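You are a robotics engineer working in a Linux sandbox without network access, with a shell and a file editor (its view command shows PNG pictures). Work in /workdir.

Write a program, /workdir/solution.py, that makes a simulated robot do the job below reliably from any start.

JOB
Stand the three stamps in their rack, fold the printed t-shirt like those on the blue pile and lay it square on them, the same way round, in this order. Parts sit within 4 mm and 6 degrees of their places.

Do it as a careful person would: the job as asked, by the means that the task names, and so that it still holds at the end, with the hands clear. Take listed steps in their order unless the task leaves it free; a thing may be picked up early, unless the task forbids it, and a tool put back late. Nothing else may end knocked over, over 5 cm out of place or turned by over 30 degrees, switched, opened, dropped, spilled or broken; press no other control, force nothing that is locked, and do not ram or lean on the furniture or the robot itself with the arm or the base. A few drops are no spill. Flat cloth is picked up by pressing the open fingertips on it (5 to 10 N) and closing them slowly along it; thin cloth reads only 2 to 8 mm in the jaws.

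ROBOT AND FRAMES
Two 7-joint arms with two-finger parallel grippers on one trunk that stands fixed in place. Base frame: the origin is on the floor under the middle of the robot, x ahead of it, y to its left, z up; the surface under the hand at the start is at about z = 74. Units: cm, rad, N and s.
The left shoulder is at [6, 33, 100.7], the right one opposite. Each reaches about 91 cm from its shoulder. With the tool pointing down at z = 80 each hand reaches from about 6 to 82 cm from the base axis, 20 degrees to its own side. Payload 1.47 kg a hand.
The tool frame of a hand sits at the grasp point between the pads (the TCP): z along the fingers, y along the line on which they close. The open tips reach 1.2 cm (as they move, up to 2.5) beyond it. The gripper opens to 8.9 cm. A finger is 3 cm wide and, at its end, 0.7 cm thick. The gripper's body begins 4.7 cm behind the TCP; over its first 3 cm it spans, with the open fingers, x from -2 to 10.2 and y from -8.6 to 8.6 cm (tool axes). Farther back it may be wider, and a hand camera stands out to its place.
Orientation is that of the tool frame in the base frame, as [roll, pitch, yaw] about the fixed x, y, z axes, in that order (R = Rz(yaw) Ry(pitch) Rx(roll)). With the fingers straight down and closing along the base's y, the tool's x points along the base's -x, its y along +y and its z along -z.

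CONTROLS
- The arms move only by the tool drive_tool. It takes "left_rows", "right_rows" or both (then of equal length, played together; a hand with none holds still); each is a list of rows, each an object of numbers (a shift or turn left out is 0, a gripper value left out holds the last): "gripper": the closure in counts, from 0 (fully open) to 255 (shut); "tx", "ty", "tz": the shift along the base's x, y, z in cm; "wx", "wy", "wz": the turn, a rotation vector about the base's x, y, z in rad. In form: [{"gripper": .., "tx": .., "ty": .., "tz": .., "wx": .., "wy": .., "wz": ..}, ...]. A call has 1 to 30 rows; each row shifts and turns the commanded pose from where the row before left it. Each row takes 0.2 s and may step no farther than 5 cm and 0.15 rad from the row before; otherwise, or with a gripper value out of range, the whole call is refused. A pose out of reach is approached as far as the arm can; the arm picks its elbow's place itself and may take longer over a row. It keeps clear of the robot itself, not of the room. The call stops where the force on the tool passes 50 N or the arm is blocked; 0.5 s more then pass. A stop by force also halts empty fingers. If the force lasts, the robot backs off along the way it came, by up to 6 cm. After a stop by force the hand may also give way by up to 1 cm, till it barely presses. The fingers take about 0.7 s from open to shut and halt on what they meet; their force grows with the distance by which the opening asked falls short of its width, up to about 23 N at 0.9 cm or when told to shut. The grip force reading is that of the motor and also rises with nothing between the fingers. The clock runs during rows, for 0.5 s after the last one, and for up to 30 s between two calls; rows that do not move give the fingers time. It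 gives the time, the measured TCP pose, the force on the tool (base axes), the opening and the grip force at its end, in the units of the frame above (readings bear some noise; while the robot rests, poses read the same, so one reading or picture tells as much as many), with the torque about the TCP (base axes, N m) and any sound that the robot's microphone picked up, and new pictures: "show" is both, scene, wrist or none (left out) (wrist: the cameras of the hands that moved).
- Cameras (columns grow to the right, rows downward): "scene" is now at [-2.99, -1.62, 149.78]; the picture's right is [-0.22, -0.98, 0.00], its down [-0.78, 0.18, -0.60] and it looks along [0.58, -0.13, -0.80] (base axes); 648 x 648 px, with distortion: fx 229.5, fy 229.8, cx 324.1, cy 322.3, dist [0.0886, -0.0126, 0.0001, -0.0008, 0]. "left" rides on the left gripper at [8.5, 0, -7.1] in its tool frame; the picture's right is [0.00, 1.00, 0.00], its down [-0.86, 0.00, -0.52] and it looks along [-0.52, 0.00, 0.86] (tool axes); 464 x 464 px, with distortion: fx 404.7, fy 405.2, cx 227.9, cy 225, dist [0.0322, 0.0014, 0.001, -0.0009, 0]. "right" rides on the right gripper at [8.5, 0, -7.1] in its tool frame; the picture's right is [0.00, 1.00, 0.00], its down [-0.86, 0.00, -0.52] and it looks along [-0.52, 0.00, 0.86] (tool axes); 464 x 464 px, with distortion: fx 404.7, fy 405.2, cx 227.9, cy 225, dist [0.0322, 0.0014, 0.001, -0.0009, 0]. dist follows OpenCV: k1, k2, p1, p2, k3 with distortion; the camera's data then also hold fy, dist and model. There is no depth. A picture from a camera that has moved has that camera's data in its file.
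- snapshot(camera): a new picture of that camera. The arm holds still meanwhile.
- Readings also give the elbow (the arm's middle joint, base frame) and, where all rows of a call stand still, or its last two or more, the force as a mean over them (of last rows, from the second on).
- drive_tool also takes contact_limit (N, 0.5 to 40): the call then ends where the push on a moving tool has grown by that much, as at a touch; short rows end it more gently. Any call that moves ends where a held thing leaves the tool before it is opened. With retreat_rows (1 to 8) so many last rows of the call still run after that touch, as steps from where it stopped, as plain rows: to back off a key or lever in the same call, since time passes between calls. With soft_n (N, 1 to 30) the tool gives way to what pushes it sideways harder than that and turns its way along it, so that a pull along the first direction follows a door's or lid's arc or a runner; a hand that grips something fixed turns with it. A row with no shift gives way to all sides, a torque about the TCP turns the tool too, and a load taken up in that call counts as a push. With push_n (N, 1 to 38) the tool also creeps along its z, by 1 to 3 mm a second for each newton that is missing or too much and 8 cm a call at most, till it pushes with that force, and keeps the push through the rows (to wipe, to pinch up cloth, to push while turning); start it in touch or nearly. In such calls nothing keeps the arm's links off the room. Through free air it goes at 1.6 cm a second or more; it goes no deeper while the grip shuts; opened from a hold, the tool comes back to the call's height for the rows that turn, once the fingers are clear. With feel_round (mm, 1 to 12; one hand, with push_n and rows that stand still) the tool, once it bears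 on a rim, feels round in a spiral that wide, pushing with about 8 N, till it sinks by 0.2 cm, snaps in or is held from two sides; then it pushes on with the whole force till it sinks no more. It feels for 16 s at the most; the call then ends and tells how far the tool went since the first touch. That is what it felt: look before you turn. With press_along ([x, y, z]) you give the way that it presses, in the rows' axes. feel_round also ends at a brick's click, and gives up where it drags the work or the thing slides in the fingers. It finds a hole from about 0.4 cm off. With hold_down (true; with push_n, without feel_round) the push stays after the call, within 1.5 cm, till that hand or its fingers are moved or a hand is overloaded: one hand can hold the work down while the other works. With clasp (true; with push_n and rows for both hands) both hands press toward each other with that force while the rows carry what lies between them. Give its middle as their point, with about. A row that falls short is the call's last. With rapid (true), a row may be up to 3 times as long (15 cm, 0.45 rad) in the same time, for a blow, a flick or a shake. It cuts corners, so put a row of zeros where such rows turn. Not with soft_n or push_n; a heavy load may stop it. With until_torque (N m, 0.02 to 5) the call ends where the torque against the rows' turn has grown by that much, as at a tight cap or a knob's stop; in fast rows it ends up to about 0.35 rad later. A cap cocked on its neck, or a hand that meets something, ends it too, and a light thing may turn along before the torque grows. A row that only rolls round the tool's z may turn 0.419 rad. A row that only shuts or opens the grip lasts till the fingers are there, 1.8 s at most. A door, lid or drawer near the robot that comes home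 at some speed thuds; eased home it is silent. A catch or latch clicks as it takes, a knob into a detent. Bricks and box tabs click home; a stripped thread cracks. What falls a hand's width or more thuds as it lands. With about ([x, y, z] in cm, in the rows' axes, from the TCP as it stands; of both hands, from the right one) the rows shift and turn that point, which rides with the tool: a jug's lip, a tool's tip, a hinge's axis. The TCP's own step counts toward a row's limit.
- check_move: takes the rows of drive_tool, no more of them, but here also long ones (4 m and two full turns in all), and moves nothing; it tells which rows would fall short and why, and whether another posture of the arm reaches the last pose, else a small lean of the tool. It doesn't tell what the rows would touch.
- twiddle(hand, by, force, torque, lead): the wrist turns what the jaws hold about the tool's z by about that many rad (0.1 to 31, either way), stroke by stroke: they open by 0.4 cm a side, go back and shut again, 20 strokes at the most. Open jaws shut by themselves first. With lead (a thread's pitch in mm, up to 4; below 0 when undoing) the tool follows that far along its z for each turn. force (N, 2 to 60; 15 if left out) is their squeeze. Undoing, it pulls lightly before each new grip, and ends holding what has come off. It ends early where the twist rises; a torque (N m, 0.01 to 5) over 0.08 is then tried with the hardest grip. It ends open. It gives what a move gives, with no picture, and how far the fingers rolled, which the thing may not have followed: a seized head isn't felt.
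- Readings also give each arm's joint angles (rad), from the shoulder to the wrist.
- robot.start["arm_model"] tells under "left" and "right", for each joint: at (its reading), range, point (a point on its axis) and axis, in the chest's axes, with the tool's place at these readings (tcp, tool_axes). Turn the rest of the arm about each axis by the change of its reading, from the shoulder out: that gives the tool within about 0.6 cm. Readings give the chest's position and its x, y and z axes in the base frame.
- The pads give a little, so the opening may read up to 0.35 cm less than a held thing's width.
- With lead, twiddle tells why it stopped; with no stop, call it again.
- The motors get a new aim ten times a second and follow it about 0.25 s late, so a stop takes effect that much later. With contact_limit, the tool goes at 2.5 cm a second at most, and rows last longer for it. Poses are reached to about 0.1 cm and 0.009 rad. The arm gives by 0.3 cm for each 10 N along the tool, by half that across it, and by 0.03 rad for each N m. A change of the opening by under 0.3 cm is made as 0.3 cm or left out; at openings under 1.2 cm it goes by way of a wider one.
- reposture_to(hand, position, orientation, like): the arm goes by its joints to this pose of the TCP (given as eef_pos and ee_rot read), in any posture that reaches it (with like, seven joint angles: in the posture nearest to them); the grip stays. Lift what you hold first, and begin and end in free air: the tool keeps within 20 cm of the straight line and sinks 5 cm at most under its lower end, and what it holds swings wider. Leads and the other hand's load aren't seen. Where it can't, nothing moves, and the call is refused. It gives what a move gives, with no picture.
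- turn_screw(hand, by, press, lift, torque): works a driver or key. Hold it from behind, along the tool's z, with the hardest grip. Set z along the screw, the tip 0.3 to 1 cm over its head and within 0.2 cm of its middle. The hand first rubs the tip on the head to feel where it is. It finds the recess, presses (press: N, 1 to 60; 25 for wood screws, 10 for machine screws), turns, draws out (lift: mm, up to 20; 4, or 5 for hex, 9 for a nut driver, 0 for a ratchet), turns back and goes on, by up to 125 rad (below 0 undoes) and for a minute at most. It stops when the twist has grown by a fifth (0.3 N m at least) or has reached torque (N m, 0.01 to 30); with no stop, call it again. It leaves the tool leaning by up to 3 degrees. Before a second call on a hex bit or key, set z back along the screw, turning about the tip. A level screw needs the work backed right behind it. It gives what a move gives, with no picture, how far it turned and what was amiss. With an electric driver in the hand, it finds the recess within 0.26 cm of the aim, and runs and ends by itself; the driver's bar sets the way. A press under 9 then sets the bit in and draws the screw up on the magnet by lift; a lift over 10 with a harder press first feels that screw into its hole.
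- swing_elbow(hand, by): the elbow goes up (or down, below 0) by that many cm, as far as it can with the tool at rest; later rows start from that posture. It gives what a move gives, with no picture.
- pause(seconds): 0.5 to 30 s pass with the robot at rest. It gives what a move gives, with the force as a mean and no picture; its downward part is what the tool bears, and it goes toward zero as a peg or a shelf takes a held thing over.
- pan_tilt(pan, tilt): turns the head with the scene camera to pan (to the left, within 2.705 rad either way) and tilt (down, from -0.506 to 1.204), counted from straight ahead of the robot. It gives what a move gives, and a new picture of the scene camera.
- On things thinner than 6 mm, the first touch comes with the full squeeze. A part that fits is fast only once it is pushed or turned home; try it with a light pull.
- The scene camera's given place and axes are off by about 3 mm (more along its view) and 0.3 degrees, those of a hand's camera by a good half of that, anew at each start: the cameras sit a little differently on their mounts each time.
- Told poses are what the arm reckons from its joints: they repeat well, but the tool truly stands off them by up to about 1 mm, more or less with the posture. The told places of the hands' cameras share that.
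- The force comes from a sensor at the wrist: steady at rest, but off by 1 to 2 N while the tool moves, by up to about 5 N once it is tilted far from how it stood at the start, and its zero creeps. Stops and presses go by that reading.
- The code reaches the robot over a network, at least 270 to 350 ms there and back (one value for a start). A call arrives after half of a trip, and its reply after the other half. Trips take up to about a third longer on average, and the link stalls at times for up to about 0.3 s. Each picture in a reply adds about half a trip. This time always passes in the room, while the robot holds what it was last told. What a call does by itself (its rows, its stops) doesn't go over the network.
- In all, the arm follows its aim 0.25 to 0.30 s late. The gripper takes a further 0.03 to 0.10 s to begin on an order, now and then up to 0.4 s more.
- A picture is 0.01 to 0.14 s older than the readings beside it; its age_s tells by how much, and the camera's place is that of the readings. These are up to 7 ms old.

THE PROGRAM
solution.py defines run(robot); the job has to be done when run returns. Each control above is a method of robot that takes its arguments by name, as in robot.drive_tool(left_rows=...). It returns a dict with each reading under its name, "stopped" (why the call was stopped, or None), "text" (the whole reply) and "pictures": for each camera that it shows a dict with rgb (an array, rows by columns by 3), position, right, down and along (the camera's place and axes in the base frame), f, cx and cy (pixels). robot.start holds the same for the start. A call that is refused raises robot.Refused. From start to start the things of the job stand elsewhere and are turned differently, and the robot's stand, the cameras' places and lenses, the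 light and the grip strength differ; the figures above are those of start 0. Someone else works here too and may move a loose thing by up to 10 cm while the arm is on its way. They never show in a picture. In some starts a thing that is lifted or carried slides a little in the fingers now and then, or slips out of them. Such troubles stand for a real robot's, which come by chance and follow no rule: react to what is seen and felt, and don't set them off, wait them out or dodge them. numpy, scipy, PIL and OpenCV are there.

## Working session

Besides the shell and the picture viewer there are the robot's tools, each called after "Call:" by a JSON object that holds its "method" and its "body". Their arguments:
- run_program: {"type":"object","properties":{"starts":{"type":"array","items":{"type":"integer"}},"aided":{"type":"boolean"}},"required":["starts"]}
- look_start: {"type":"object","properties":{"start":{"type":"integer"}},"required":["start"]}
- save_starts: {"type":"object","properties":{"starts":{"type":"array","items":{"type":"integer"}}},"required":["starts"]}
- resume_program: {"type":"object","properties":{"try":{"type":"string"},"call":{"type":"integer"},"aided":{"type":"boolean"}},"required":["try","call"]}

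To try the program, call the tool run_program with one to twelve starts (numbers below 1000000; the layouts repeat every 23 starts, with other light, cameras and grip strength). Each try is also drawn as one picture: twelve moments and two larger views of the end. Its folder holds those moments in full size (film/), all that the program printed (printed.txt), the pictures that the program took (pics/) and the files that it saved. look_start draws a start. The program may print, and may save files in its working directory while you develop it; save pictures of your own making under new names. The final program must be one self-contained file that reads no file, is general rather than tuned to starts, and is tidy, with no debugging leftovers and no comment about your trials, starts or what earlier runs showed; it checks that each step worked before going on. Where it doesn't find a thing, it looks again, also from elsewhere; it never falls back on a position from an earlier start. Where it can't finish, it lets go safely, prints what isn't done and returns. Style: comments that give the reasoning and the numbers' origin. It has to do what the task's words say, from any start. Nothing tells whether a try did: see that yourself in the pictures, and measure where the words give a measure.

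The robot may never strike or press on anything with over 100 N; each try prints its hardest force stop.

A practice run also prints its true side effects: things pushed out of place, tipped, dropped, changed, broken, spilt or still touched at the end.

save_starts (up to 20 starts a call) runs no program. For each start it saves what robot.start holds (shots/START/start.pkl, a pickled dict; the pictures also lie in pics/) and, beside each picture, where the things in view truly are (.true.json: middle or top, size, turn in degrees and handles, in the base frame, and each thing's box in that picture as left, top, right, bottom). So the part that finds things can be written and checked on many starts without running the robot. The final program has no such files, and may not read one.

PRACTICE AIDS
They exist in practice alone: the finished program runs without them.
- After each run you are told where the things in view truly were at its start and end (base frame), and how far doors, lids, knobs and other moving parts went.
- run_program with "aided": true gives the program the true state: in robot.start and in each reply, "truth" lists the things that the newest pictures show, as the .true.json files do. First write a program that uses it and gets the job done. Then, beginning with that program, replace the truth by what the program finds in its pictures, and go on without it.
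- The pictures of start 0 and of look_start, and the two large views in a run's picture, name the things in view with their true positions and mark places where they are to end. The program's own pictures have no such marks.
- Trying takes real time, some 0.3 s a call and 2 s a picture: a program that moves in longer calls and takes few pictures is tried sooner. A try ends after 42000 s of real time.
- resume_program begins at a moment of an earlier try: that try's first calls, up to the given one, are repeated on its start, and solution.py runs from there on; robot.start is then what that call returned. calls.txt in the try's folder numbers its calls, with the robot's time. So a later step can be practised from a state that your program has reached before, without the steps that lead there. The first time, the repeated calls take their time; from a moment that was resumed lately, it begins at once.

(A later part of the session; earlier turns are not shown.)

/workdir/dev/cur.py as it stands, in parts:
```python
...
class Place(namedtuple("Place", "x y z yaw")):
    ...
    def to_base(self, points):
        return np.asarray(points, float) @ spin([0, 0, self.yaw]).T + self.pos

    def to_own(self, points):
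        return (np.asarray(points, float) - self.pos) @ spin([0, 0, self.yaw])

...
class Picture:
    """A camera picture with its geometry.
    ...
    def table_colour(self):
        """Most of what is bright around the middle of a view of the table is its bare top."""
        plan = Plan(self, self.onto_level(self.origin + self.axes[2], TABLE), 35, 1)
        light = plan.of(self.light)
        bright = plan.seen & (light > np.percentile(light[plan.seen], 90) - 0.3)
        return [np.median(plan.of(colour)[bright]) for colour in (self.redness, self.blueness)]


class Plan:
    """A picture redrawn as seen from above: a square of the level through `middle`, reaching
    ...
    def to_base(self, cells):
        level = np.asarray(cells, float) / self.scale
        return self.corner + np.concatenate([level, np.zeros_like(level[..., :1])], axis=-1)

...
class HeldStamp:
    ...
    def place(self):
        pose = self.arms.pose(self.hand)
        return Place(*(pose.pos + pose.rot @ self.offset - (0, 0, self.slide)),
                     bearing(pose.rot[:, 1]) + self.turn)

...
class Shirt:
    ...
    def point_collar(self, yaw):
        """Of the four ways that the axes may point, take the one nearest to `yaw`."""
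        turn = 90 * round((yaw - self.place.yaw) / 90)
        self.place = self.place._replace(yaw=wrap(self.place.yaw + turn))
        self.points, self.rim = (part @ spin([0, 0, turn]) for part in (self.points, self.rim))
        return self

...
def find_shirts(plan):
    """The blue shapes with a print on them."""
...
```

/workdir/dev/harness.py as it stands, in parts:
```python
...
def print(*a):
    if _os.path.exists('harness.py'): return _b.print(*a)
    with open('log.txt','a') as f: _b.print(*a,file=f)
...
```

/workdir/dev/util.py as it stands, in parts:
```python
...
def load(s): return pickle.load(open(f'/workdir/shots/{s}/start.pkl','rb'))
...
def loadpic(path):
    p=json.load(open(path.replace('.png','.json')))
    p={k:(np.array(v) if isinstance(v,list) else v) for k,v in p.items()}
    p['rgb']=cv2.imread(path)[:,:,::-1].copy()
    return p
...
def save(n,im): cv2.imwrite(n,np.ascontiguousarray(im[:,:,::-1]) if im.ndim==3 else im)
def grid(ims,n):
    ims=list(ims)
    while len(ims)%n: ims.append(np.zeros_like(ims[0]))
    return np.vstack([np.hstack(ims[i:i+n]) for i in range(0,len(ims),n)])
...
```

```bash
cd /workdir/dev; cat p4_fold.py
```

```text
# ----------------------------------------------------------------- finding room to fold

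PIVOT = -5.0  # the middle of the shirt's weight, along its x
SIDE_LINE = FOLDED[1] - 0.8  # the side folds, which spread a little as they are handled
HALF_LINE = COLLAR - 2 * FOLDED[0]  # the last fold
TUCK_DRAW = 3.8  # how far tucking the hem draws the whole shirt that way
PINCH = 4.5  # an opening that gathers a ridge as high as the pads
REACH = 69.5  # the level distance from a shoulder at which upright fingers reach the table


class Room(namedtuple("Room", "table rack pile")):
    """Plans where the shirt should lie for a fold. Its `needs` methods tell by how much a
    place falls short; their `at` takes a complex point from the shirt's axes to the base frame."""

    def side_fold_needs(self, at):
        """The left hand takes the hem and the right one the shoulder, with 18 cm between the
        left hand and the right arm. The first fold moves the second one's line by 2 cm."""
        left, right = (flat(SHOULDER[hand]) for hand in HANDS)
        lacks = [self.table.front + 2 - at(HEM + 1 - 12.5j).real]
        for line in (-12j, 7j):
            hem, shoulder = at(HEM + 3 + line), at(COLLAR - 5.5 + line)
            aside = ((hem - right) / (shoulder - right)).imag * abs(shoulder - right)
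            lacks += [abs(hem - left) - REACH, abs(shoulder - right) - REACH + 1, 18 - aside]
        return np.maximum(lacks, 0).sum(axis=0)

    def half_fold_needs(self, at, draw=0.0, overhang=1.0):
        """The hands stand side by side with their cameras outward, which their wrists allow
        up to 62 degrees off the arms' lines. They carry the fold 24.5 cm towards the table's
        edge, and a packet that hangs 7 cm over that slides off."""
        along, line = at(1) - at(0), HALF_LINE - draw
        end = line - 24.5
        lacks = [np.abs(np.angle(along, deg=True)) - 65]
        for hand, side in zip(HANDS, (1, -1)):
            lacks.append(self.table.front - overhang - at(end + FOLDED[1] * 1j * side).real)
            for x in (end, line):
                outward = at(x + 6.5j * side) - flat(SHOULDER[hand])
                lacks += [abs(outward) - REACH + 0.5,
                          0.2 * (side * np.angle(along / outward, deg=True) - 62)]
        return np.maximum(lacks, 0).sum(axis=0)

    @staticmethod
    def lack(place, needs):
        return needs(lambda point: flat(place) + point * heading(place.yaw))

    def gap_to_others(self, points):
        """The lower shirt of the pile sticks out a little."""
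        return np.minimum(gap_to_box(points, self.rack, *RACK[:2]),
                          gap_to_box(points, self.pile, *FOLDED) - 0.5)

    def best_place(self, shirt, spots, needs):
        """The place that meets the needs after the shortest slide on which the cloth touches
        nothing, and the hands that press on its `spots` stay in reach and on the table."""
        start = shirt.place
        moves = np.array(list(product(range(-14, 18), range(-10, 22), range(-60, 61, 5))), float)
        pivot = flat(start) + PIVOT * heading(start.yaw)

        def at(points, share=1.0):
            turned = np.multiply.outer(points - PIVOT, heading(start.yaw + share * moves[:, 2]))
            return pivot + share * flat(moves) + turned

        # The shirt may end a centimetre off, so the needs must be met with that to spare.
        lack = np.mean([needs(lambda point: at(point) + error) for error in (1, 1j, -1, -1j)], 0)
        cost = 15 * lack + 0.6 * np.abs(flat(moves)) + 0.25 * np.abs(moves[:, 2])
        best = np.argsort(cost)[:4000]
        moves, cost = moves[best], cost[best]
        sparse = np.unique(np.round(flat(shirt.rim) / 2.5), return_index=True)[1]
        corners = cv2.convexHull(shirt.rim[:, :2].astype(np.float32))[:, 0]
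        outline = np.r_[flat(shirt.rim[sparse]), flat(corners)]
        worst = 0
        for share in np.linspace(0.2, 1, 7):
            cloth = at(outline, share)
            faults = [2 - self.gap_to_others(cloth).min(axis=0),
                      self.table.front - 6 - cloth.real.min(axis=0)]
            for hand, spot in spots.items():
                # By leaning, a hand can bring its wrist 12 cm nearer to the hem.
                tips, wrists = at(flat(spot), share), at(flat(spot) - np.array([0, 12]), share)
                faults += [abs(wrists - flat(SHOULDER[hand])).min(axis=0) - REACH,
                           self.table.front + 5 - tips.real, 9 - self.gap_to_others(tips)]
            worst = np.maximum(worst, faults)
        best = np.argmin(cost + 30 * worst.sum(axis=0))
        note('move', moves[best], worst[:, best])  #DEV
        origin = at(0)[best]
        return Place(origin.real, origin.imag, start.z, start.yaw + moves[best, 2])


# ----------------------------------------------------------------------------- folding

def corner_at(point, rot, opening, step=2.2):
    """Like `tips_at`, but for the height of the tips' lower corners, 1.2 cm from their middle."""
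    return raised(tips_at(point, rot, opening), 1.2 * abs(rot[2, 0]), step)


def ridge_pose(point, yaw, side, lean=0.0, sideways=0.0, opening=0.0, step=2.2):
    """The pose for a ridge across `yaw`: the fingers shut along it, with the camera on their
    left (`side` 1) or right (-1). `lean` swings the tips towards `yaw`, `sideways` towards
    the camera."""
    tilt = spin(spin([0, 0, yaw]) @ [0, -lean, 0])
    return corner_at(point, tilt @ tool(yaw - 90 * side, -sideways), opening, step)


def press_pose(hand, point, yaw, opening, most=50):
    """A hand pressing on `point`, its wrist leaning towards `yaw` as little as its reach needs."""
    return first_in_reach(hand, [corner_at(point, tool(yaw, -lean), opening)
                                 for lean in range(0, most + 1, 2)], spare=0.5)


class Drag:
    """The right hand's way from the packet's fold to the pile's.

    The packet follows the hand like a trailer. For a sheet that is pulled at one end, the
    point that does not skid lies about three quarters of the way back. This axle is led
    along a smooth curve, so that the packet arrives in line with the pile.
    """

    INSET = 1.3  # of the pinch from the fold, which puts one open finger just ahead of that
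    TRAIL = 1.5 * FOLDED[0] - INSET  # from the pinch to the axle

    def __init__(self, packet, length, pile):
        pinches = [place.to_base((self.INSET - length / 2, 0, 0)) for place in (pile, packet)]
        # Coming from the left, the packet's right side rubs on the pile first and turns it a
        # little farther than the curve does, so that ends 2 degrees short.
        backs = heading([pile.yaw + 2, packet.yaw])
        axles = flat(pinches) + self.TRAIL * backs
        self.distance = abs(axles[1] - axles[0])
        self.curve = CubicHermiteSpline([0, self.distance], axles, backs)
        self.floor = packet.z - PILE_TOP
        # One sideways lean has to serve all the way, as changing it would twist the fold.
        for self.sideways in range(0, 55, 3):
            if max(stretch("right", way) for way in [self.grip()] + self.path()) <= MAX_STRETCH:
                break
        note('lean', 'sideways', self.sideways)  #DEV

    def pose(self, to_go, slack, height, lean, opening=0.0, step=1.5, leeway=24):
        """`slack` is how much nearer to the axle the hand is than with the packet lying flat.
        Reach may change the lean, but from 60 degrees on the hand's body gets near the table."""
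        back = np.angle(self.curve(max(to_go, 0), 1), deg=True)
        # From a sideways lean of 28 degrees on, the tips' upper corners stand clear of the packet.
        # The lower ones, 0.9 cm to the left, must then be on its middle line, or it trails askew.
        aside = np.interp(self.sideways, (28, 40), (0, 0.9))
        tips = self.curve(max(to_go, 0)) - complex(self.TRAIL - slack, aside) * heading(back)
        return first_in_reach("right", [
            ridge_pose((tips.real, tips.imag, PILE_TOP + height), back, -1, lean + more,
                       self.sideways, opening, step)
            for more in sorted(range(-leeway, leeway + 1, 3), key=abs) if lean + more < 60])

    def grip(self):
        """One finger on the packet, the other a little lower just ahead of its fold."""
        return self.pose(self.distance, 0, self.floor, lean=8, opening=5.5, leeway=0)

    def path(self):
        """Held 7.5 cm over the pile, too little of the packet's weight rubs on the top shirt to
        take it along. Hanging from there uses up 3.7 cm of the packet's length, which the hand
        gives back as it comes down. The fingers lean in line with the hanging cloth, as a kink
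        at their tips would spread into creases."""
        lift = [self.pose(self.distance, 0, self.floor + 1.5, lean=8, step=1),
                self.pose(self.distance, -0.5, (self.floor + 7.5) / 2, lean=16)]
        pull = [self.pose(to_go, 3.7, 7.5, lean=50)
                for to_go in np.linspace(self.distance - 5.5, 0, 12)]
        lower = [self.pose(0, 2.1, 4.6, lean=42, step=1), self.pose(0, 1.1, 1.8, lean=35, step=1)]
        return lift + pull + lower

    def release(self):
        """Open just enough for the fold, and draw the fingers off it forward."""
        return [self.pose(0, 1.1, 1.8, lean=35, opening=1.8),
                self.pose(0, 1.1, 1.8, lean=35, opening=3.5),
                self.pose(0, 0, 2.8, lean=35, opening=3.5, step=0.7),
                self.pose(0, -1, 7, lean=35, opening=3.5)]


class ShirtJob:
    """Folds the t-shirt and lays it on the pile.

    It lies print up and has to end so, with its sides and its lower half underneath. So each
    fold is pinched up by both hands and lifted until the part beyond it hangs free. Carried
    outward and down again, the shirt then settles on that part.
    """

    def __init__(self, arms, table, rack):
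        self.arms, self.table, self.rack = arms, table, rack
        self.shirt = self.pile = self.clutter = None

    def run(self):
        """Each round takes the step that the shirt's measured shape calls for, so a step that
        came to nothing is done again."""
        in_sight = False
        for _ in range(11):  # five steps, and as many to spare
            try:
                if not in_sight:
                    self.find_both()
                    in_sight = True
                low, high = self.shirt.box
                if low[1] < -16 or high[1] > 16:  # halfway between a fold and a sleeve's end
                    self.fold_side(-1 if low[1] < -16 else 1)
                elif low[0] < HEM + 4:
                    self.tuck_hem()
                elif not self.shirt.is_packet:
                    self.fold_in_half()
                else:
                    self.lay_on_pile()
                    break
            except Mishap as mishap:
                print(f"Looking again, as {mishap}.")
                for hand in HANDS:
                    if self.arms.opening(hand) < 3:
                        self.arms.set_fingers([hand], 4.0)
                self.arms.rise(HANDS, 16)
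                in_sight = False
        else:
            raise Trouble("the t-shirt could not be folded")
        self.smooth_out()
        self.square_up()
        self.check_result()

    # Looking

    def overviews(self):
        """Pictures to search in: first the head's, then the right hand's from several places."""
        for hand in HANDS:
            self.arms.park(hand)
        picture = self.arms.picture("scene")
        self.clutter = find_clutter(picture)
        yield picture
        for left in (25, 50, 75):
            point = np.array([self.table.front + 28, self.table.right + left, TABLE])
            yield self.arms.look_down("right", point, 56, -90)

    def find_both(self):
        found = []
        for picture in self.overviews():
            for shirt in find_shirts(Plan(picture, (62, -30, CLOTH), 75, 2)):
                if all(abs(flat(shirt.place) - flat(other.place)) > 15 for other in found):
                    found.append(shirt)
            if len(found) >= 2:
                break
        else:
            raise Mishap("the t-shirt or the pile was not found")
        if self.shirt is None:
            found.sort(key=lambda shirt: shirt.area)
        else:
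            found.sort(key=lambda shirt: abs(flat(shirt.centre) - flat(self.pile)))
            found[-1].point_collar(self.shirt.place.yaw)
        self.measure_pile(found[0].place)
        self.shirt = self.measure(found[-1].place, found[-1].is_packet)

    def measure_pile(self, place):
        self.pile = self.measure(place._replace(z=PILE_TOP), folded=True).centre
        note('pile', self.pile)  #DEV

    def look_at(self, place, folded):
        """A plan of the shirt at about `place`, from as near as all of it stays in view."""
        self.arms.park("left")
        self.arms.open_wide("right")
        ahead, distance, yaw = (2, 42, 180) if folded else (-1.5, 56, -90)
        aim = place.to_base((ahead, 0, 0))
        return Plan(self.arms.look_down("right", aim, distance, yaw), aim, 42, 6)

    def measure(self, place, folded=False):
        """A shirt that lies well off the expected place is cut off in the picture, so it is
        looked at again."""
        for _ in range(3):
            shirts = find_shirts(self.look_at(place, folded))
            if not shirts:
                break
            shirt = min(shirts, key=lambda shirt: abs(flat(shirt.place) - flat(place)))
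            error, place = abs(flat(shirt.place) - flat(place)), shirt.point_collar(place.yaw).place
            note('shirt', shirt.place, shirt.area, shirt.box, error, [shirt.span(1, x) for x in ((-25, -15, -6, 4, 12) if shirt.box[0][0] < -26 else (-2, 4, 10))])  #DEV
            show_truth(self.arms)  #DEV
            if error < 6:
                return shirt
        raise Mishap("a shirt is not where it should be")

    def check_unmoved(self):
        """Someone may have moved shirt or pile since they were measured. The arms hide some of
        the blue from the head, but only such a move brings blue to where there was none."""
        plan = Plan(self.arms.picture("scene"), (62, -30, CLOTH), 70, 2)
        known = plan.silhouette(self.pile, [box_corners(*FOLDED, TABLE - PILE_TOP, 0)])
        known |= plan.silhouette(self.shirt.place, [self.shirt.rim])
        strange = plan.cloth() & plan.grown(known, 12) & ~plan.grown(known, 1.5)
        note('strange', strange.sum() / plan.scale ** 2)  #DEV
        if strange.sum() > 35 * plan.scale ** 2:  # as from a shirt's edge moved by 2.5 cm
            raise Mishap("something was moved")

    # Handling cloth

    def come_down_on(self, ways):
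        """Bring the tips to just over the cloth. The left hand comes in from its own side, to
        keep clear of the right one."""
        arms = self.arms
        for hand, aside in (("right", 0), ("left", 7)):
            if hand in ways:
                above = ways[hand]._replace(pos=ways[hand].pos + (0, aside, 12))
< truncated lines 294-390 >
... up, step=2.4, opening=0.0):
            return {hand: tips_at(tips(hand, out, up), rots[hand], opening, step) for hand in HANDS}

        lift = [ways(-0.5, 2, 1), ways(-3, 7), ways(-8, top - 3), ways(inward + 1, top),
                ways(inward, top)]
        lay = [ways(inward + 2, top - 1), ways(end - 10, 10), ways(end - 6.5, 4.3),
               ways(end - 3, 2.3, 1.5), ways(end, 1.2, 1.2)]
        release = [ways(end, 1.2, 1, 2.2), ways(end + 1.5, 2, 1, 2.2), ways(end + 1.5, 5, 2.4, 2.2)]
        self.make_fold(ways(0, 0, opening=PINCH), lift + lay, release)
        self.shirt = self.measure(place.at(0, side * (end + 1), TABLE + 1.0))

    def fold_across(self, line, corners):
        """Pinch the strip up at `line` along its x, with a hand 2.2 cm in from each side where
        it holds the side's flap too, and carry it through corners (x, height, lean)."""
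        edges = self.shirt.span(1, line, 2)
        ridge = self.shirt.place.at(line, np.mean(edges), TABLE + 0.7)
        half = np.ptp(edges) / 2 - 2.2

        def ways(x, up, lean, step=2.2, opening=0.0, apart=0.0):
            # Both hands lean alike, and more than asked where their reach needs it.
            for more in range(0, 45, 3):
                both = {hand: ridge_pose(ridge.to_base((x, side * (half + apart), up)), ridge.yaw,
                                         side, lean + more, 0, opening, step)
                        for hand, side in zip(HANDS, (1, -1))}
                if all(stretch(hand, way) < MAX_STRETCH for hand, way in both.items()):
                    return both
            raise Mishap("a fold across is out of reach")

        end, low, lean = corners[-1]
        path = [ways(0, 2, 0, 1), *(ways(*corner) for corner in corners[:-1]),
                ways(end, low, lean, 1.2)]
        release = [ways(end, low + 0.3, lean, 1, 2.8), ways(end - 1.5, 2.8, lean, 1, 2.8),
                   ways(end - 3, 6.5, lean, 2.2, 2.8), ways(end - 3, 15, 0, 4.5, 2.8, apart=6)]
        self.make_fold(ways(0, 0, 0, opening=PINCH), path, release)

    def push_corners_in(self):
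        """A corner of the hem that stood out from the pinch, instead of hanging down, now lies
        beside its fold. The shut fingers press on it and slide it under."""
        for side in (-1, 1, -1, 1):
            place, hem = self.shirt.place, self.shirt.box[0][0]
            corner = self.shirt.rim[self.shirt.rim[:, 0] < hem + 6] * (1, side, 1)
            x, tip, _ = corner[corner[:, 1].argmax()]
            fold = self.shirt.edge(side, hem + 12)
            if tip > fold + 1.3:  # a fold that merely runs askew makes up to 1 cm
                self.arms.park("right")
                # They go 1.5 cm beyond the fold, as the cloth springs back.
                self.slide({"left": [press_pose("left", place.at(x + 1, side * y, CLOTH).pos,
                                                place.yaw + 180, 0)
                                     for y in (tip - 1, fold - 1.5)]}, press=3)
                self.shirt = self.measure(place)

    def tuck_hem(self):
        """The lower half is too long to hang free without the sleeves rising and falling open.
        So its last 9 cm are turned under first, with the hands leaning to swing them back."""
        print('STRIP')  #DEV
        self.make_room(partial(Room.half_fold_needs, draw=TUCK_DRAW), ((-24, 4), (3, 0)), 8)
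        self.push_corners_in()
        self.fold_across(self.shirt.box[0][0] + 9,
                         [(3.2, 6, 20), (8, 10, 40), (4, 7.5, 40), (0.5, 3.5, 40), (-2, 1.7, 40)])
        self.shirt = self.measure(self.shirt.place.at(-TUCK_DRAW, 0, TABLE + 1.0))
        stereo(self.arms, self.shirt.centre, 44)  #DEV

    def fold_in_half(self):
        """The fold goes in an arch over the tucked hem, and so unrolls the rest after it. The
        arch is as high as the 13 cm of cloth between the two, which keeps that taut."""
        print('HALF')  #DEV
        self.make_room(partial(Room.half_fold_needs, overhang=4), ((-17, 4), (3, 0)), 8)
        low, high = self.shirt.box
        line = high[0] - COLLAR + HALF_LINE
        tuck = low[0] - line
        end = tuck - 11.5
        self.fold_across(line, [(-2, 7.4, 0), (tuck / 2, 11.7, 0), (tuck + 3, 13.5, 0),
                                (end + 7, 10.5, 10), (end + 3, 4.5, 20), (end, 1.7, 20)])
        self.shirt = self.measure(self.shirt.place.at(end + 1, 0, TABLE + 2.0), folded=True)
        stereo(self.arms, self.shirt.centre)  #DEV

    # Onto the pile

    def lay_on_pile(self):
        """Only the right hand reaches the pile, and hanging from one hand the packet would
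        crumple. So it is slid round behind the pile and dragged up from there, fold first:
        that is the one edge at which a pinch holds both of its halves."""
        print('PACKET')  #DEV
        self.measure_pile(self.pile.at(PRINT_OFFSET, 0, PILE_TOP))
        goal = self.behind_pile()
        for _ in range(3):
            packet = self.shirt.centre
            if abs(flat(packet) - flat(goal)) < 3.5 and abs(wrap(packet.yaw - goal.yaw)) < 15:
                break
            self.slide_packet(goal)
        note('beside', self.pile.to_own(self.shirt.centre.pos), self.shirt.place.yaw - self.pile.yaw)  #DEV
        self.drag_onto_pile()

    def behind_pile(self):
        """The packet's place before the drag: pointing at the pile's collar, its fold 4.5 cm
        clear for a finger, and as little round to the left as reach and clutter allow."""
        collar = FOLDED[0] - 1.5
        for turn in range(20, 90, 5):
            way = heading(turn)
            clear = ((complex(*FOLDED) - collar) / way).real + 4.5
            middle = collar + (clear + FOLDED[0]) * way
            place = self.pile.at(middle.real, middle.imag, TABLE + 1.4, turn)
            # Leaning by over 36 degrees, only the corners of the tips would meet the cloth.
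            pinch = ridge_pose(place.to_base((Drag.INSET - FOLDED[0], 0, -0.7)), place.yaw, -1,
                               lean=8, sideways=36)
            press = self.press_on(place, place, most=36)
            if (max(stretch("right", pinch) + 1, stretch("right", press)) < MAX_STRETCH
                    and gap_to_box(self.clutter, place, *FOLDED).min(initial=np.inf) > 3):
                note('turn', turn)  #DEV
                return place
        raise Mishap("there is no room behind the pile")

    @staticmethod
    def press_on(place, goal, most=50):
        """The pose that slides the packet at `place` towards `goal`. The hand presses 2 to 5 cm
        off its middle, on the side that will be nearest at the goal, and leans from there."""
        inward = goal.to_own(SHOULDER["right"]) * (1, 1, 0)
        spot = inward * np.clip(1 - 76 / np.linalg.norm(inward), 0.03, 0.06)
        return press_pose("right", place.to_base(spot), place.yaw + bearing(inward),
                          FULL_OPENING, most)

    def slide_packet(self, goal):
        """By way of a stop 27 cm to the pile's left, where the packet can turn clear of it."""
        start = self.shirt.centre
        start = start._replace(z=goal.z, yaw=goal.yaw + wrap(start.yaw - goal.yaw))
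        back, left, _ = self.pile.to_own(goal.pos)
        left = max(left, min(27, self.pile.to_own(start.pos)[1]))
        stop = self.pile.at(back, left, goal.z, goal.yaw - self.pile.yaw)
        route = np.r_[np.linspace(start, stop, 7), np.linspace(stop, goal, 5)[1:]]
        path = [self.press_on(Place(*place), goal) for place in route]
        note('lean', 'slide', np.degrees(np.arccos(-path[-1].rot[2, 2] * .99999)))  #DEV
        self.slide({"right": path})
        self.shirt = self.measure(goal.at(PRINT_OFFSET, 0, TABLE + 2.0), folded=True)

    def drag_onto_pile(self):
        arms = self.arms
        packet, length = self.shirt.centre._replace(z=TABLE + 1.2), self.shirt.size[0]
        for attempt in range(3):
            drag = Drag(packet, length, self.pile)
            self.come_down_on({"right": drag.grip()})
            if attempt == 0:
                self.check_unmoved()
            if (self.pinch(["right"]) and arms.move("right", *drag.path())
                    and self.holds_cloth(["right"])):
                arms.move("right", *drag.release())
                self.measure_on_pile()
                self.push_pile_back()
                packet = self.shirt.place.at(-PRINT_OFFSET, 0, PILE_TOP + 1.2)
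                if self.pile.to_own(packet.pos)[0] < 1:  # a drag is no more exact than that
                    return
            else:
                packet = self.find_slipped()
            length = 2 * FOLDED[0]
        raise Trouble("the folded t-shirt could not be drawn onto the pile")

    def push_pile_back(self):
        """The packet may take one or both shirts of the pile along, which then show ahead of its
        fold. They are pushed back by their edges, the packet riding with them."""
        ahead = -self.outline[np.abs(self.outline[:, 1]) < 3, 0].min() - FOLDED[0]
        if ahead < 1.4:  # the packet's own fold may overhang by 1 cm
            return
        # The fingers reach down to the lower shirt's middle and push with their sides, 1.2 cm off
        # their axis. Their lean keeps the hand's body 2 cm over the packet.
        start, end = (corner_at(self.pile.at(-FOLDED[0] - gap, 0, TABLE + 0.9).pos,
                                tool(self.pile.yaw + 180, -10), 7) for gap in (ahead + 3.5, 1.0))
        self.come_down_on({"right": start})
        self.arms.move("right", start, end._replace(step=0.5), contact_limit=8)
        self.arms.move("right", start)
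        self.measure_on_pile()
        if ahead > 3:  # then both front corners show, and tell how far it has gone sideways
            front = self.outline[self.outline[:, 0] < ahead - FOLDED[0], 1]
            self.pile = self.pile.at(0, (front.min(initial=0) + front.max(initial=0)) / 2, PILE_TOP)

    def find_slipped(self):
        """A packet that has slipped lies behind the hand and in line with it. It may overlap the
        pile, blue on blue, so only its print tells just where."""
        self.arms.set_fingers(["right"], 3.5)
        pose = self.arms.pose("right")
        tips = Place(*(pose.pos + tip_length(0) * pose.rot[:, 2]), bearing(-pose.rot[:, 1]))
        on_pile = gap_to_box(flat(tips), self.pile, *FOLDED) < 0
        guess = tips.at(5, 0, (PILE_TOP if on_pile else TABLE) + 2.0)
        plan = self.look_at(guess, folded=True)
        near = np.linalg.norm(plan.points - guess.pos, axis=-1) < PRINT_RADIUS + 3
        middle = find_print(plan, hull_of(plan.cloth()) & near)
        if middle is None:
            raise Mishap("the folded t-shirt slipped from the fingers")
        note('slipped', guess, middle); show_truth(self.arms)  #DEV
        return Place(*middle, guess.yaw).at(-PRINT_OFFSET, 0, guess.z - 0.8)

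    def smooth_out(self):
        """Pulling at one point raises a ridge on each side of it, which the fingers press down
        and ease outward. The right one, whose side rubbed on the pile, may be so high that it
        would topple into a pleat. It then narrows the print, which is 12.4 cm wide when flat,
        and is first drawn out by its corner. It runs about 22 degrees off the shirt's length."""
        yaw, top = self.pile.yaw - 22, PILE_TOP + 3
        opening = PRINT_RADIUS + 0.2  # from the shirt's middle to just beyond the ridge
        for _ in range(2):
            width = self.shirt.print_width(yaw)
            if width < 12:
                ridge = self.shirt.place._replace(yaw=yaw).at(0.5, -opening / 2, top)
                self.spread(ridge, opening, right_only=True)
            for x in (-7, -1):
                self.spread(self.pile.at(x, 0, top), 7.5)
            if width < 11.5:  # so high a ridge runs on to the shoulder
                self.spread(self.pile.at(4, -opening / 2, top), opening, right_only=True)
            self.measure_on_pile()
            if self.shirt.print_width(yaw) >= 12:
                break

    def spread(self, place, opening, right_only=False):
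        """Press the fingers on the shirt and open them fully along the place's y. For
        `right_only` the hand goes along, so that the left finger holds the shirt still."""
        arms = self.arms
        self.come_down_on({"right": press_pose("right", place.pos, place.yaw + 180, opening)})
        pos, rot, *_ = arms.pose("right")
        tips = Place(*(pos + tip_length(opening) * rot[:, 2]), place.yaw)
        # The press takes ten rows to build up, and the fingers move by 3 mm at the least.
        widths = np.clip(opening + 0.35 * np.arange(-10, 9), opening, FULL_OPENING)
        path = [tips_at(tips.to_base((0, right_only * (opening - width) / 2, 0)), rot, width)
                for width in widths]
        arms.move("right", *path, push_n=5.5, press_along=[0, 0, -1])
        arms.rise(["right"], 16)

    def measure_on_pile(self):
        """From above, shirt and pile make one outline, which shows whatever overhangs."""
        self.shirt = self.measure(self.pile.at(PRINT_OFFSET, 0, PILE_TOP + 1.5), folded=True)
        stereo(self.arms, self.shirt.centre)  #DEV

    @property
    def outline(self):
        """The shirt's outline in the pile's axes."""
        return self.pile.to_own(self.shirt.place.to_base(self.shirt.rim))[:, :2]

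    def square_up(self):
        """Where a shoulder overhangs by nearly as much as it may, a light press swings the shirt
        back about its fold. Only the upper half follows, which begins to bare the lower one. So
        it goes a centimetre at a time, and a second time only at the very limit."""
        for allowed in (2.0, 2.3):
            shoulders = self.outline[self.outline[:, 0] > 3, 1]
            off_middle = (shoulders.min() + shoulders.max()) / 2
            if np.abs(shoulders).max() < FOLDED[1] + allowed or abs(off_middle) < 0.6:
                return
            hinges = [self.pile.at(-9, 0, PILE_TOP + 1.8, -np.sign(off_middle) * turn)
                      for turn in range(9)]
            self.slide({"right": [press_pose("right", hinge.to_base((13, 0, 0)), hinge.yaw + 180, 6)
                                  for hinge in hinges]}, press=2)
            self.measure_on_pile()

    def check_result(self):
        """The print shows where the shirt's top lies, and that it is the right way round."""
        overhang = (np.abs(self.outline) - FOLDED).max()
        oversize = (np.ptp(self.outline, axis=0) - 2 * np.array(FOLDED)).max()
        offset = abs(flat(self.pile.to_own(self.shirt.place.pos)) - PRINT_OFFSET)
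        report = (f"its edges up to {overhang:.1f} cm and its size {oversize:.1f} cm beyond "
                  f"the pile's, and its print {offset:.1f} cm off theirs")
        if max(overhang, oversize, offset) > 2.5:
            raise Trouble(f"the t-shirt ended with {report}")
        print(f"The t-shirt lies on the pile, with {report}.")
```

```bash
cd /workdir/dev; cat p5_run.py; cat skew2.py; python skew2.py 081 088 091 2>&1 | tail -50
```

```text
# ----------------------------------------------------------------------------- the job

def survey_table(arms):
    """Turn the head so that it has the whole table in view, and find the table's edges."""
    for hand in HANDS:
        arms.park(hand)
    for pan, tilt in ((-0.15, 0.93), (-0.35, 1.05), (0.05, 0.8)):
        arms.reading = arms.robot.pan_tilt(pan=pan, tilt=tilt)
        table = find_table(arms.picture("scene"))
        if table is not None:
            return table
    raise Trouble("the table was not found")


def run(robot):
    arms = Arms(robot)
    to_do = ["standing the stamps in their rack", "laying the folded t-shirt neatly on the pile"]
    try:
        table = survey_table(arms)
        stamps = StampJob(arms, table)
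        stamps.run()
        print("The three stamps stand in their rack.")
        print('SHIRT')  #DEV
        del to_do[0]
        ShirtJob(arms, table, stamps.rack).run()
    except (Trouble, robot.Refused) as trouble:
        print(f"Not done: {' and '.join(to_do)}, because {trouble}.")
    finally:
        try:
            arms.withdraw()
        except (Trouble, robot.Refused) as trouble:
            print(f"The hands are not parked, because {trouble}.")
import sys
from util import *
import cur as S
def shirt(f,tc,z):
    p=loadpic(f); P=S.Picture(p,tc); P.clear[280:,:75]=0; P.clear[280:,-85:]=0
    aim=p['position']+(z-p['position'][2])/p['along'][2]*p['along']
    return min(S.find_shirts(S.Plan(P,aim,42,6)),key=lambda s:np.linalg.norm(s.place.pos-aim))
rows=[]
for D in sorted(sum([glob.glob(f'../runs/{r}_start*') for r in sys.argv[1:]],[])):
    if 'its edges' not in open(D+'/printed.txt').read(): continue
    fs=sorted(glob.glob(D+'/pics/*_right.png')); tc=S.Picture(loadpic(fs[1])).table_colour()
    pile=shirt(fs[1],tc,S.PILE_TOP).point_collar(0).centre
    last=loadpic(fs[-1])['position']; on=[f for f in fs[-5:] if np.linalg.norm(loadpic(f)['position']-last)<.3]
    pk=shirt(fs[fs.index(on[0])-1],tc,76).point_collar(pile.yaw+35); sh=shirt(on[0],tc,79.6).point_collar(0)
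    o=pile.to_own(sh.place.to_base(sh.rim)); s=o[o[:,0]>5,1]
    dr=S.Drag(pk.centre._replace(z=75.2),pk.size[0],pile)
    n=int(D.split('start')[1])
    rows.append((n%23,n,round(pk.place.yaw-pile.yaw),dr.sideways,round(s.max()-9.1+s.min()+9.1,1),on[0]))
pickle.dump(rows,open('skew2.pkl','wb'))
from itertools import groupby
for k,g in groupby(sorted(rows),key=lambda r:r[0]):
    g=list(g); print(k,'turn',round(np.mean([r[2] for r in g])),'side',g[0][3],[float(r[4]) for r in g])
0 turn 17 side 0 [1.2]
1 turn 26 side 0 [1.5]
2 turn 22 side 0 [0.4]
3 turn 31 side 24 [-1.7, -0.8]
4 turn 18 side 3 [-0.1]
5 turn 21 side 0 [-0.1]
6 turn 27 side 12 [-0.2]
7 turn 32 side 9 [1.0]
8 turn 20 side 0 [-0.1]
9 turn 18 side 0 [1.2]
10 turn 19 side 0 [0.3]
11 turn 74 side 48 [4.5, -0.8, 1.3, -1.0]
12 turn 61 side 36 [1.8, -2.9, -0.9, -0.5]
13 turn 19 side 0 [0.7]
14 turn 20 side 18 [-0.1, 1.5]
15 turn 20 side 0 [2.4]
16 turn 18 side 0 [0.6]
17 turn 21 side 0 [-2.0]
18 turn 38 side 15 [-1.7, -0.0]
19 turn 63 side 27 [1.3, -3.7, -1.2]
20 turn 45 side 21 [-3.1, 0.4]
21 turn 21 side 0 [0.8]
22 turn 22 side 15 [-1.8]
```

```bash
cd /workdir/dev; ls ../runs | cut -d_ -f1 | sort | uniq -c | awk '$1>=8{printf "%s(%s) ",$2,$1}'; echo; python skew2.py 076 077 078 079 081 088 091 2>&1 | tail -24; python - <<'E'
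import pickle
for r in sorted(pickle.load(open('skew2.pkl','rb'))):
    if r[0] in (11,12,19,20,18,3): print(r[:5], r[5].split('/')[2])
E
```

```text
008(12) 009(12) 012(12) 013(12) 014(12) 015(12) 016(12) 017(12) 018(12) 019(12) 020(12) 021(12) 022(12) 023(12) 024(12) 041(12) 052(12) 053(8) 054(8) 055(8) 057(12) 058(12) 066(12) 067(12) 068(12) 069(12) 070(12) 071(12) 078(12) 079(12) 080(12) 081(12) 088(12) 091(12) 
Traceback (most recent call last):
  File "/workdir/dev/skew2.py", line 18, in <module>
    rows.append((n%23,n,round(pk.place.yaw-pile.yaw),dr.sideways,round(s.max()-9.1+s.min()+9.1,1),on[0]))
                                                                       ~~~~~^^
ValueError: zero-size array to reduction operation maximum which has no identity
(3, 233, 33, 24, np.float64(-1.7)) 088_start233
(3, 256, 29, 21, np.float64(-0.8)) 091_start256
(11, 241, 78, 48, np.float64(4.5)) 088_start241
(11, 264, 71, 45, np.float64(-0.8)) 091_start264
(11, 287, 76, 48, np.float64(1.3)) 091_start287
(11, 310, 72, 45, np.float64(-1.0)) 091_start310
(12, 219, 64, 36, np.float64(1.8)) 081_start219
(12, 242, 60, 36, np.float64(-2.9)) 091_start242
(12, 265, 58, 33, np.float64(-0.9)) 091_start265
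(12, 288, 62, 36, np.float64(-0.5)) 091_start288
(18, 225, 37, 15, np.float64(-1.7)) 081_start225
(18, 248, 38, 18, np.float64(-0.0)) 091_start248
(19, 226, 63, 27, np.float64(1.3)) 081_start226
(19, 249, 60, 27, np.float64(-3.7)) 091_start249
(19, 272, 65, 30, np.float64(-1.2)) 091_start272
(20, 227, 43, 21, np.float64(-3.1)) 081_start227
(20, 250, 47, 18, np.float64(0.4)) 091_start250
```

```bash
cd /workdir/dev; sed -n 285,395p p4_fold.py; cat sheet3.py; cat bres2.sh; cat r241.py
```

```text
    # Handling cloth

    def come_down_on(self, ways):
        """Bring the tips to just over the cloth. The left hand comes in from its own side, to
        keep clear of the right one."""
        arms = self.arms
        for hand, aside in (("right", 0), ("left", 7)):
            if hand in ways:
                above = ways[hand]._replace(pos=ways[hand].pos + (0, aside, 12))
                arms.travel(hand, drawn_in(hand, above))
        arms.follow({hand: [raised(way, 3.5), raised(way, 0.25 + 1.2 * abs(way.rot[2, 0]), 1.2)]
                     for hand, way in ways.items()}, show="scene")

    def holds_cloth(self, hands):
        """Empty jaws read 0, two layers of cloth 3 mm."""
        return min(self.arms.opening(hand) for hand in hands) > 0.15

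    def pinch(self, hands):
        """Press the open tips on the cloth and shut them slowly along it."""
        arms = self.arms
        opening = max(arms.opening(hand) for hand in hands)
        widths = [opening, opening, *np.linspace(opening, 1.3, int(opening / 0.7)), 0, 0]
        arms.follow({hand: [arms.pose(hand)._replace(opening=width) for width in widths]
                     for hand in hands}, push_n=7, press_along=[0, 0, -1])
        return self.holds_cloth(hands)

    def make_fold(self, grip, path, release):
        """Each corner of the paths gives both hands' waypoints."""
        def follow(corners):
            return self.arms.follow({hand: [corner[hand] for corner in corners] for hand in HANDS})

        self.come_down_on(grip)
        self.check_unmoved()
        if not self.pinch(HANDS):
            raise Mishap("a pinch caught no cloth")
        if not (follow(path) and self.holds_cloth(HANDS)):
            # Laid back where it was, the cloth falls open rather than in a heap.
            follow(path[:1])
            raise Mishap("the cloth slipped from the fingers")
        follow(release)
        self.arms.rise(HANDS, 16)

    def slide(self, paths, press=4):
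        """The pads grip cloth better than the table does, so a light press takes it along."""
        self.come_down_on({hand: path[0] for hand, path in paths.items()})
        self.check_unmoved()
        # The first rows stand still while the press builds up.
        self.arms.follow({hand: [raised(way, self.arms.pose(hand).pos[2] - path[0].pos[2], 1.9)
                                 for way in [path[0]] * 4 + path] for hand, path in paths.items()},
                         push_n=press, press_along=[0, 0, -1])
        self.arms.rise(HANDS, 16)

    def make_room(self, needs, spots, opening):
        """Slide the shirt, pressed at `spots`, until it lies as the next folds need it."""
        room = Room(self.table, self.rack, self.pile)
        needs = partial(needs, room)
        pressed = {hand: (*spot, 0) for hand, spot in zip(HANDS, spots)}
        for _ in range(3):
            start = self.shirt.place
            if room.lack(start, needs) < 0.6:
                return
            goal = room.best_place(self.shirt, pressed, needs)
            note('goal', goal, room.lack(start, needs), room.lack(goal, needs))  #DEV
            if room.lack(goal, needs) > room.lack(start, needs) - 0.5:
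                return
            pivots = np.linspace(start.at(PIVOT, 0, start.z), goal.at(PIVOT, 0, goal.z), 7)
            places = [Place(*pivot).at(-PIVOT, 0, start.z) for pivot in pivots]
            self.slide({hand: [press_pose(hand, place.to_base(spot), place.yaw + 180, opening)
                               for place in places] for hand, spot in pressed.items()})
            self.shirt = self.measure(goal)

    # The folds

    def fold_side(self, side):
        """Fold the right (-1) or the left side (1) under, with its sleeve."""
        first = side < 0
        if first:
            self.make_room(Room.side_fold_needs, ((-19, 12), (3, -12)), opening=6)
        place = self.shirt.place
        hem, shoulder = self.shirt.span(0, side * SIDE_LINE)
        # The pinches are 2.8 cm in, so that the whole fingertips are on the cloth. The one at the
        # hem leaves 8 cm of the side, as less may be too light to hang down.
        hem_line = np.clip(self.shirt.edge(side, hem + 2.8) - 7.9, SIDE_LINE - 1.2, SIDE_LINE)
        pinches = {"left": place.at(hem + 2.8, side * hem_line, CLOTH),
                   "right": place.at(shoulder - 2.8, side * SIDE_LINE, CLOTH)}
        # Side and sleeve are 16.5 cm wide, which sets the height, and they go up nearly over
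        # the other fold's line, where the shirt stays on the table. The first fold is lifted
        # 3 cm higher and laid as much farther out, which draws its sleeve straight. The second
        # one would open the first that way.
        inward, top, end = (-15, 19, 3) if first else (-15, 16, 0.5)

        def tips(hand, out, up):
            return pinches[hand].to_base((0, side * out, up))

        def leaned(hand):
            """The hand leans along the fold, as little as its reach needs."""
            for lean in sorted(range(-24, 25, 6), key=abs):
                rot = tool(place.yaw + 180, lean)
                if all(stretch(hand, tips_at(tips(hand, *corner), rot)) < MAX_STRETCH
                       for corner in ((0, 0), (inward, top), (end + 1.5, 0))):
                    return rot
            raise Mishap("a side fold is out of reach")

        rots = {hand: leaned(hand) for hand in HANDS}

        def ways(out, up, step=2.4, opening=0.0):
            return {hand: tips_at(tips(hand, out, up), rots[hand], opening, step) for hand in HANDS}

        lift = [ways(-0.5, 2, 1), ways(-3, 7), ways(-8, top - 3), ways(inward + 1, top),
                ways(inward, top)]
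        lay = [ways(inward + 2, top - 1), ways(end - 10, 10), ways(end - 6.5, 4.3),
from util import *
import sys,glob,os
from PIL import Image
ims=[]
for R in sys.argv[2:]:
  for f in sorted(glob.glob(R+f'/pics/*_{sys.argv[1]}.png'))[1:]:
        im=np.array(Image.open(f).convert('RGB').resize((180,180))); im=(255*(im/255)**.7).astype(np.uint8).copy()
        cv2.putText(im,R[-3:]+' '+os.path.basename(f)[:3],(3,14),0,.5,(255,0,0),1); ims.append(im)
  while len(ims)%9: ims.append(ims[0]*0)
save('a.png',grid(ims,9))
cd /workdir/dev; cat p1_base.py p2_stamps.py p3_see.py p4_fold.py p5_run.py | grep -v "#DEV" | cat - $1 > ../solution.py


def make(robot,pile):
    arms=Arms(robot); job=ShirtJob(arms,None,None); job.pile=Place(*pile); job.check_unmoved=lambda:None
    m=job.measure_on_pile
    def mm():
        m(); t=[t for t in robot.snapshot(camera='right').get('truth',[]) if 'printed' in t['name']][0]
        o=job.outline; s=o[o[:,0]>5,1]
        print('print',np.round(job.pile.to_own(job.shirt.place.pos)[:2],1),'w %.1f'%job.shirt.print_width(job.pile.yaw-22),'shoulders %.1f %.1f'%(s.min(),s.max()),'neck/mid/hems y',np.round(job.pile.to_own([t['neck'],t['centre'],*t['own_corners'][:2]])[:,1],1))
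    job.measure_on_pile=mm
    return arms,job
def pose(self, to_go, slack, height, lean, opening=0.0, step=1.5, leeway=24):
    back = np.angle(self.curve(max(to_go, 0), 1), deg=True)
    tips = self.curve(max(to_go, 0)) - (self.TRAIL - slack + 1j*OFF) * heading(back)
    return first_in_reach("right", [
        ridge_pose((tips.real, tips.imag, PILE_TOP + height), back, -1, lean + more, self.sideways, opening, step)
        for more in sorted(range(-leeway, leeway + 1, 3), key=abs) if lean + more < 60])
def dodrag(arms,job,pk,length,more=0):
    drag=Drag(Place(*pk),length,job.pile)
    job.come_down_on({'right':drag.grip()}); print('side',drag.sideways,job.pinch(['right']),arms.opening('right'),arms.move('right',*drag.path()),arms.opening('right'))
    arms.move('right',*drag.release()); job.measure_on_pile()
```

```bash
cd /workdir/dev; sed -i 's/^    dr=S.Drag/    if not len(s): continue\n    dr=S.Drag/' skew2.py; python skew2.py 066 067 068 069 070 071 078 079 080 081 088 091 2>&1 | tail -24; python - <<'E'
import pickle
for r in sorted(pickle.load(open('skew2.pkl','rb'))):
    if r[0] in (11,12,19,20): print(r[:4], float(r[4]), r[5].split('/')[2])
E
```

```text
0 turn 21 side 0 [-0.5, 0.9, 0.6, 1.2]
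1 turn 21 side 0 [0.7, -0.7, -0.1, 1.5]
2 turn 22 side 0 [1.3, -0.5, -1.3, 0.4, 1.3]
3 turn 32 side 24 [0.2, 0.5, -1.7, -0.8, -0.6]
4 turn 20 side 9 [-0.8, 0.2, 1.7, -0.1]
5 turn 21 side 0 [-0.2, -1.6, -0.3, -0.1, 0.2]
6 turn 24 side 15 [-0.4, 0.6, 0.8, -0.2]
7 turn 27 side 12 [1.8, -1.1, 1.6, 1.0]
8 turn 21 side 0 [0.9, -0.5, 1.0, -0.1, 0.4, -0.4]
9 turn 19 side 0 [0.8, -0.5, 1.2, 1.2, -0.4]
10 turn 20 side 0 [1.3, -0.0, 0.3]
11 turn 75 side 45 [2.4, 2.4, 3.3, 4.5, -0.8, 1.3, -1.0, 2.8]
12 turn 62 side 36 [3.6, 1.5, 1.8, -2.9, -0.9, -0.5, 2.9]
13 turn 19 side 0 [-1.7, 1.4, 0.7]
14 turn 20 side 15 [1.3, -0.2, -0.1, 1.5]
15 turn 20 side 0 [1.3, 0.3, 2.4, 1.3]
16 turn 19 side 0 [0.3, 1.5, 0.6, -0.0]
17 turn 21 side 0 [0.9, 0.3, -2.0]
18 turn 39 side 15 [-0.2, -1.6, 0.8, -1.7, -0.0]
19 turn 66 side 33 [-0.4, 0.8, 1.3, -3.7, -1.2, -3.3]
20 turn 44 side 18 [2.4, -0.9, -3.1, 0.4, 0.5]
21 turn 20 side 0 [1.2, -0.0, -0.9, 0.8]
22 turn 22 side 18 [1.0, -0.4, 1.9, -1.8]
(11, 172, 76, 45) 2.4 070_start172
(11, 195, 74, 45) 2.4 078_start195
(11, 218, 78, 48) 3.3 079_start218
(11, 241, 78, 48) 4.5 088_start241
(11, 264, 71, 45) -0.8 091_start264
(11, 287, 76, 48) 1.3 091_start287
(11, 310, 72, 45) -1.0 091_start310
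(11, 1023, 76, 45) 2.8 066_start1023
(12, 173, 59, 36) 3.6 070_start173
(12, 196, 63, 36) 1.5 078_start196
(12, 219, 64, 36) 1.8 081_start219
(12, 242, 60, 36) -2.9 091_start242
(12, 265, 58, 33) -0.9 091_start265
(12, 288, 62, 36) -0.5 091_start288
(12, 1070, 65, 39) 2.9 066_start1070
(19, 180, 72, 33) -0.4 070_start180
(19, 203, 67, 30) 0.8 078_start203
(19, 226, 63, 27) 1.3 081_start226
(19, 249, 60, 27) -3.7 091_start249
(19, 272, 65, 30) -1.2 091_start272
(19, 1054, 68, 30) -3.3 066_start1054
(20, 181, 42, 18) 2.4 070_start181
(20, 204, 46, 18) -0.9 078_start204
(20, 227, 43, 21) -3.1 081_start227
(20, 250, 47, 18) 0.4 091_start250
(20, 1032, 41, 21) 0.5 066_start1032
```

```bash
cd /workdir/runs/091_start249; ls pics | grep png | tail -22 | tr '\n' ' '; echo; tail -100 calls.txt | cut -c1-150
```

```text
172_scene.png 180_right.png 185_scene.png 192_right.png 195_right.png 197_scene.png 202_right.png 205_scene.png 214_right.png 217_scene.png 222_scene.png 227_scene.png 232_scene.png 236_right.png 239_scene.png 244_scene.png 249_scene.png 253_right.png 256_scene.png 261_right.png 264_scene.png 269_right.png 
137 357.1 s reposture_to
138 358.7 s drive_tool
139 363.8 s reposture_to
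140 365.5 s drive_tool
141 367.6 s drive_tool
142 376.5 s drive_tool
143 381.0 s drive_tool
144 384.0 s drive_tool
145 389.1 s reposture_to
146 390.8 s drive_tool
147 395.3 s reposture_to
148 395.6 s snapshot
149 400.8 s reposture_to
150 402.4 s drive_tool
151 407.5 s reposture_to
152 409.0 s drive_tool
153 411.1 s drive_tool
154 414.6 s drive_tool
155 420.0 s drive_tool
156 422.7 s drive_tool
157 428.1 s reposture_to
158 429.7 s drive_tool
159 432.1 s reposture_to
160 432.5 s snapshot
161 435.7 s reposture_to
162 436.1 s snapshot
163 440.3 s reposture_to
164 442.2 s drive_tool
165 449.3 s drive_tool
166 452.0 s drive_tool
167 454.5 s drive_tool
168 456.2 s reposture_to
169 456.5 s snapshot
170 460.1 s reposture_to
171 461.7 s drive_tool
172 463.6 s drive_tool
173 468.7 s drive_tool
174 476.4 s drive_tool
175 479.9 s drive_tool
176 482.7 s drive_tool
177 485.2 s drive_tool
178 486.5 s drive_tool
179 489.9 s reposture_to
180 490.2 s snapshot
181 492.6 s reposture_to
182 494.3 s drive_tool
183 496.1 s drive_tool
184 501.0 s drive_tool
185 502.7 s drive_tool
186 504.1 s reposture_to
187 505.6 s drive_tool
188 507.5 s drive_tool
189 512.3 s drive_tool
190 514.2 s drive_tool
191 515.7 s reposture_to
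192 517.1 s drive_tool
193 519.0 s drive_tool
194 523.9 s drive_tool
195 525.6 s drive_tool
196 526.8 s reposture_to
197 528.7 s drive_tool
198 530.7 s drive_tool
199 535.6 s drive_tool
200 537.4 s drive_tool
201 539.2 s reposture_to
202 539.5 s snapshot
203 541.7 s reposture_to
204 543.4 s drive_tool
205 545.3 s drive_tool
206 550.1 s drive_tool
207 552.0 s drive_tool
208 553.4 s reposture_to
209 554.9 s drive_tool
210 556.7 s drive_tool
211 561.6 s drive_tool
212 563.4 s drive_tool
213 564.9 s reposture_to
214 566.4 s drive_tool
215 568.3 s drive_tool
216 573.1 s drive_tool
217 574.8 s drive_tool
218 576.6 s reposture_to
219 577.0 s snapshot
220 579.8 s reposture_to
221 582.3 s drive_tool
222 584.2 s drive_tool
223 587.9 s drive_tool
224 590.1 s drive_tool
225 592.4 s drive_tool
226 594.2 s reposture_to
227 594.5 s snapshot
228 596.5 s reposture_to
229 598.2 s drive_tool
230 600.1 s drive_tool
231 603.8 s drive_tool
232 606.1 s drive_tool
233 608.4 s drive_tool
234 610.9 s reposture_to
235 611.2 s snapshot
236 614.1 s reposture_to
```

```bash
cd /workdir/dev; cat > seq.py <<'E'
import sys
from util import *
import cur as S
ims=[]
for D in sys.argv[1:]:
    D='../runs/'+D
    fs=sorted(glob.glob(D+'/pics/*_right.png')); tc=S.Picture(loadpic(fs[1])).table_colour()
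    def shirt(f,z):
        p=loadpic(f); P=S.Picture(p,tc); P.clear[280:,:75]=0; P.clear[280:,-85:]=0
        aim=p['position']+(z-p['position'][2])/p['along'][2]*p['along']
        return min(S.find_shirts(S.Plan(P,aim,42,6)),key=lambda s:np.linalg.norm(s.place.pos-aim))
    pile=shirt(fs[1],S.PILE_TOP).point_collar(0).centre
    last=loadpic(fs[-1])['position']; on=[f for f in fs[-7:] if np.linalg.norm(loadpic(f)['position']-last)<.3]
    row=[]
    for f in [fs[fs.index(on[0])-1]]+on:
        im=loadpic(f)['rgb'][60:380,70:390].copy()
        if f in on:
            sh=shirt(f,79.6).point_collar(0); o=pile.to_own(sh.place.to_base(sh.rim)); s=o[o[:,0]>3,1]
            print(D,f[-13:],'shoulders %.1f %.1f'%(s.min()+9.1,s.max()-9.1),'print',np.round(pile.to_own(sh.place.pos)[:2],1))
        cv2.putText(im,D[-3:]+' '+f[-13:-10],(3,14),0,.5,(255,0,0),1); row.append(im)
    while len(row)<6: row.append(row[0]*0)
    ims+=row[:6]
save('a.png',grid(ims,6))
E
python seq.py 091_start249 091_start242 081_start227 066_start1054
```

```text
../runs/091_start249 214_right.png shoulders -3.3 -0.4 print [-4.1 -1.3]
../runs/091_start249 236_right.png shoulders -3.1 -0.4 print [-4.  -1.4]
../runs/091_start249 253_right.png shoulders -2.9 -0.4 print [-4.  -1.6]
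../runs/091_start249 261_right.png shoulders -2.8 -0.4 print [-3.9 -1.4]
../runs/091_start249 269_right.png shoulders -2.7 -0.4 print [-3.9 -1.4]
../runs/091_start242 188_right.png shoulders -2.7 -0.2 print [-4.5 -1.5]
../runs/091_start242 205_right.png shoulders -2.6 -0.2 print [-4.4 -1.5]
../runs/091_start242 213_right.png shoulders -2.4 -0.3 print [-4.3 -1.3]
../runs/081_start227 179_right.png shoulders -2.7 -0.4 print [-4.3 -1.1]
../runs/081_start227 201_right.png shoulders -2.7 -0.4 print [-4.2 -1.1]
../runs/081_start227 218_right.png shoulders -2.6 -0.4 print [-4.2 -1.2]
../runs/081_start227 226_right.png shoulders -1.4 -0.4 print [-4.1 -0.7]
../runs/066_start1054 199_right.png shoulders -2.8 -0.5 print [-4.3 -0.7]
../runs/066_start1054 216_right.png shoulders -2.8 -0.5 print [-4.2 -0.8]
../runs/066_start1054 224_right.png shoulders -2.0 -0.3 print [-4.  -0.3]
```

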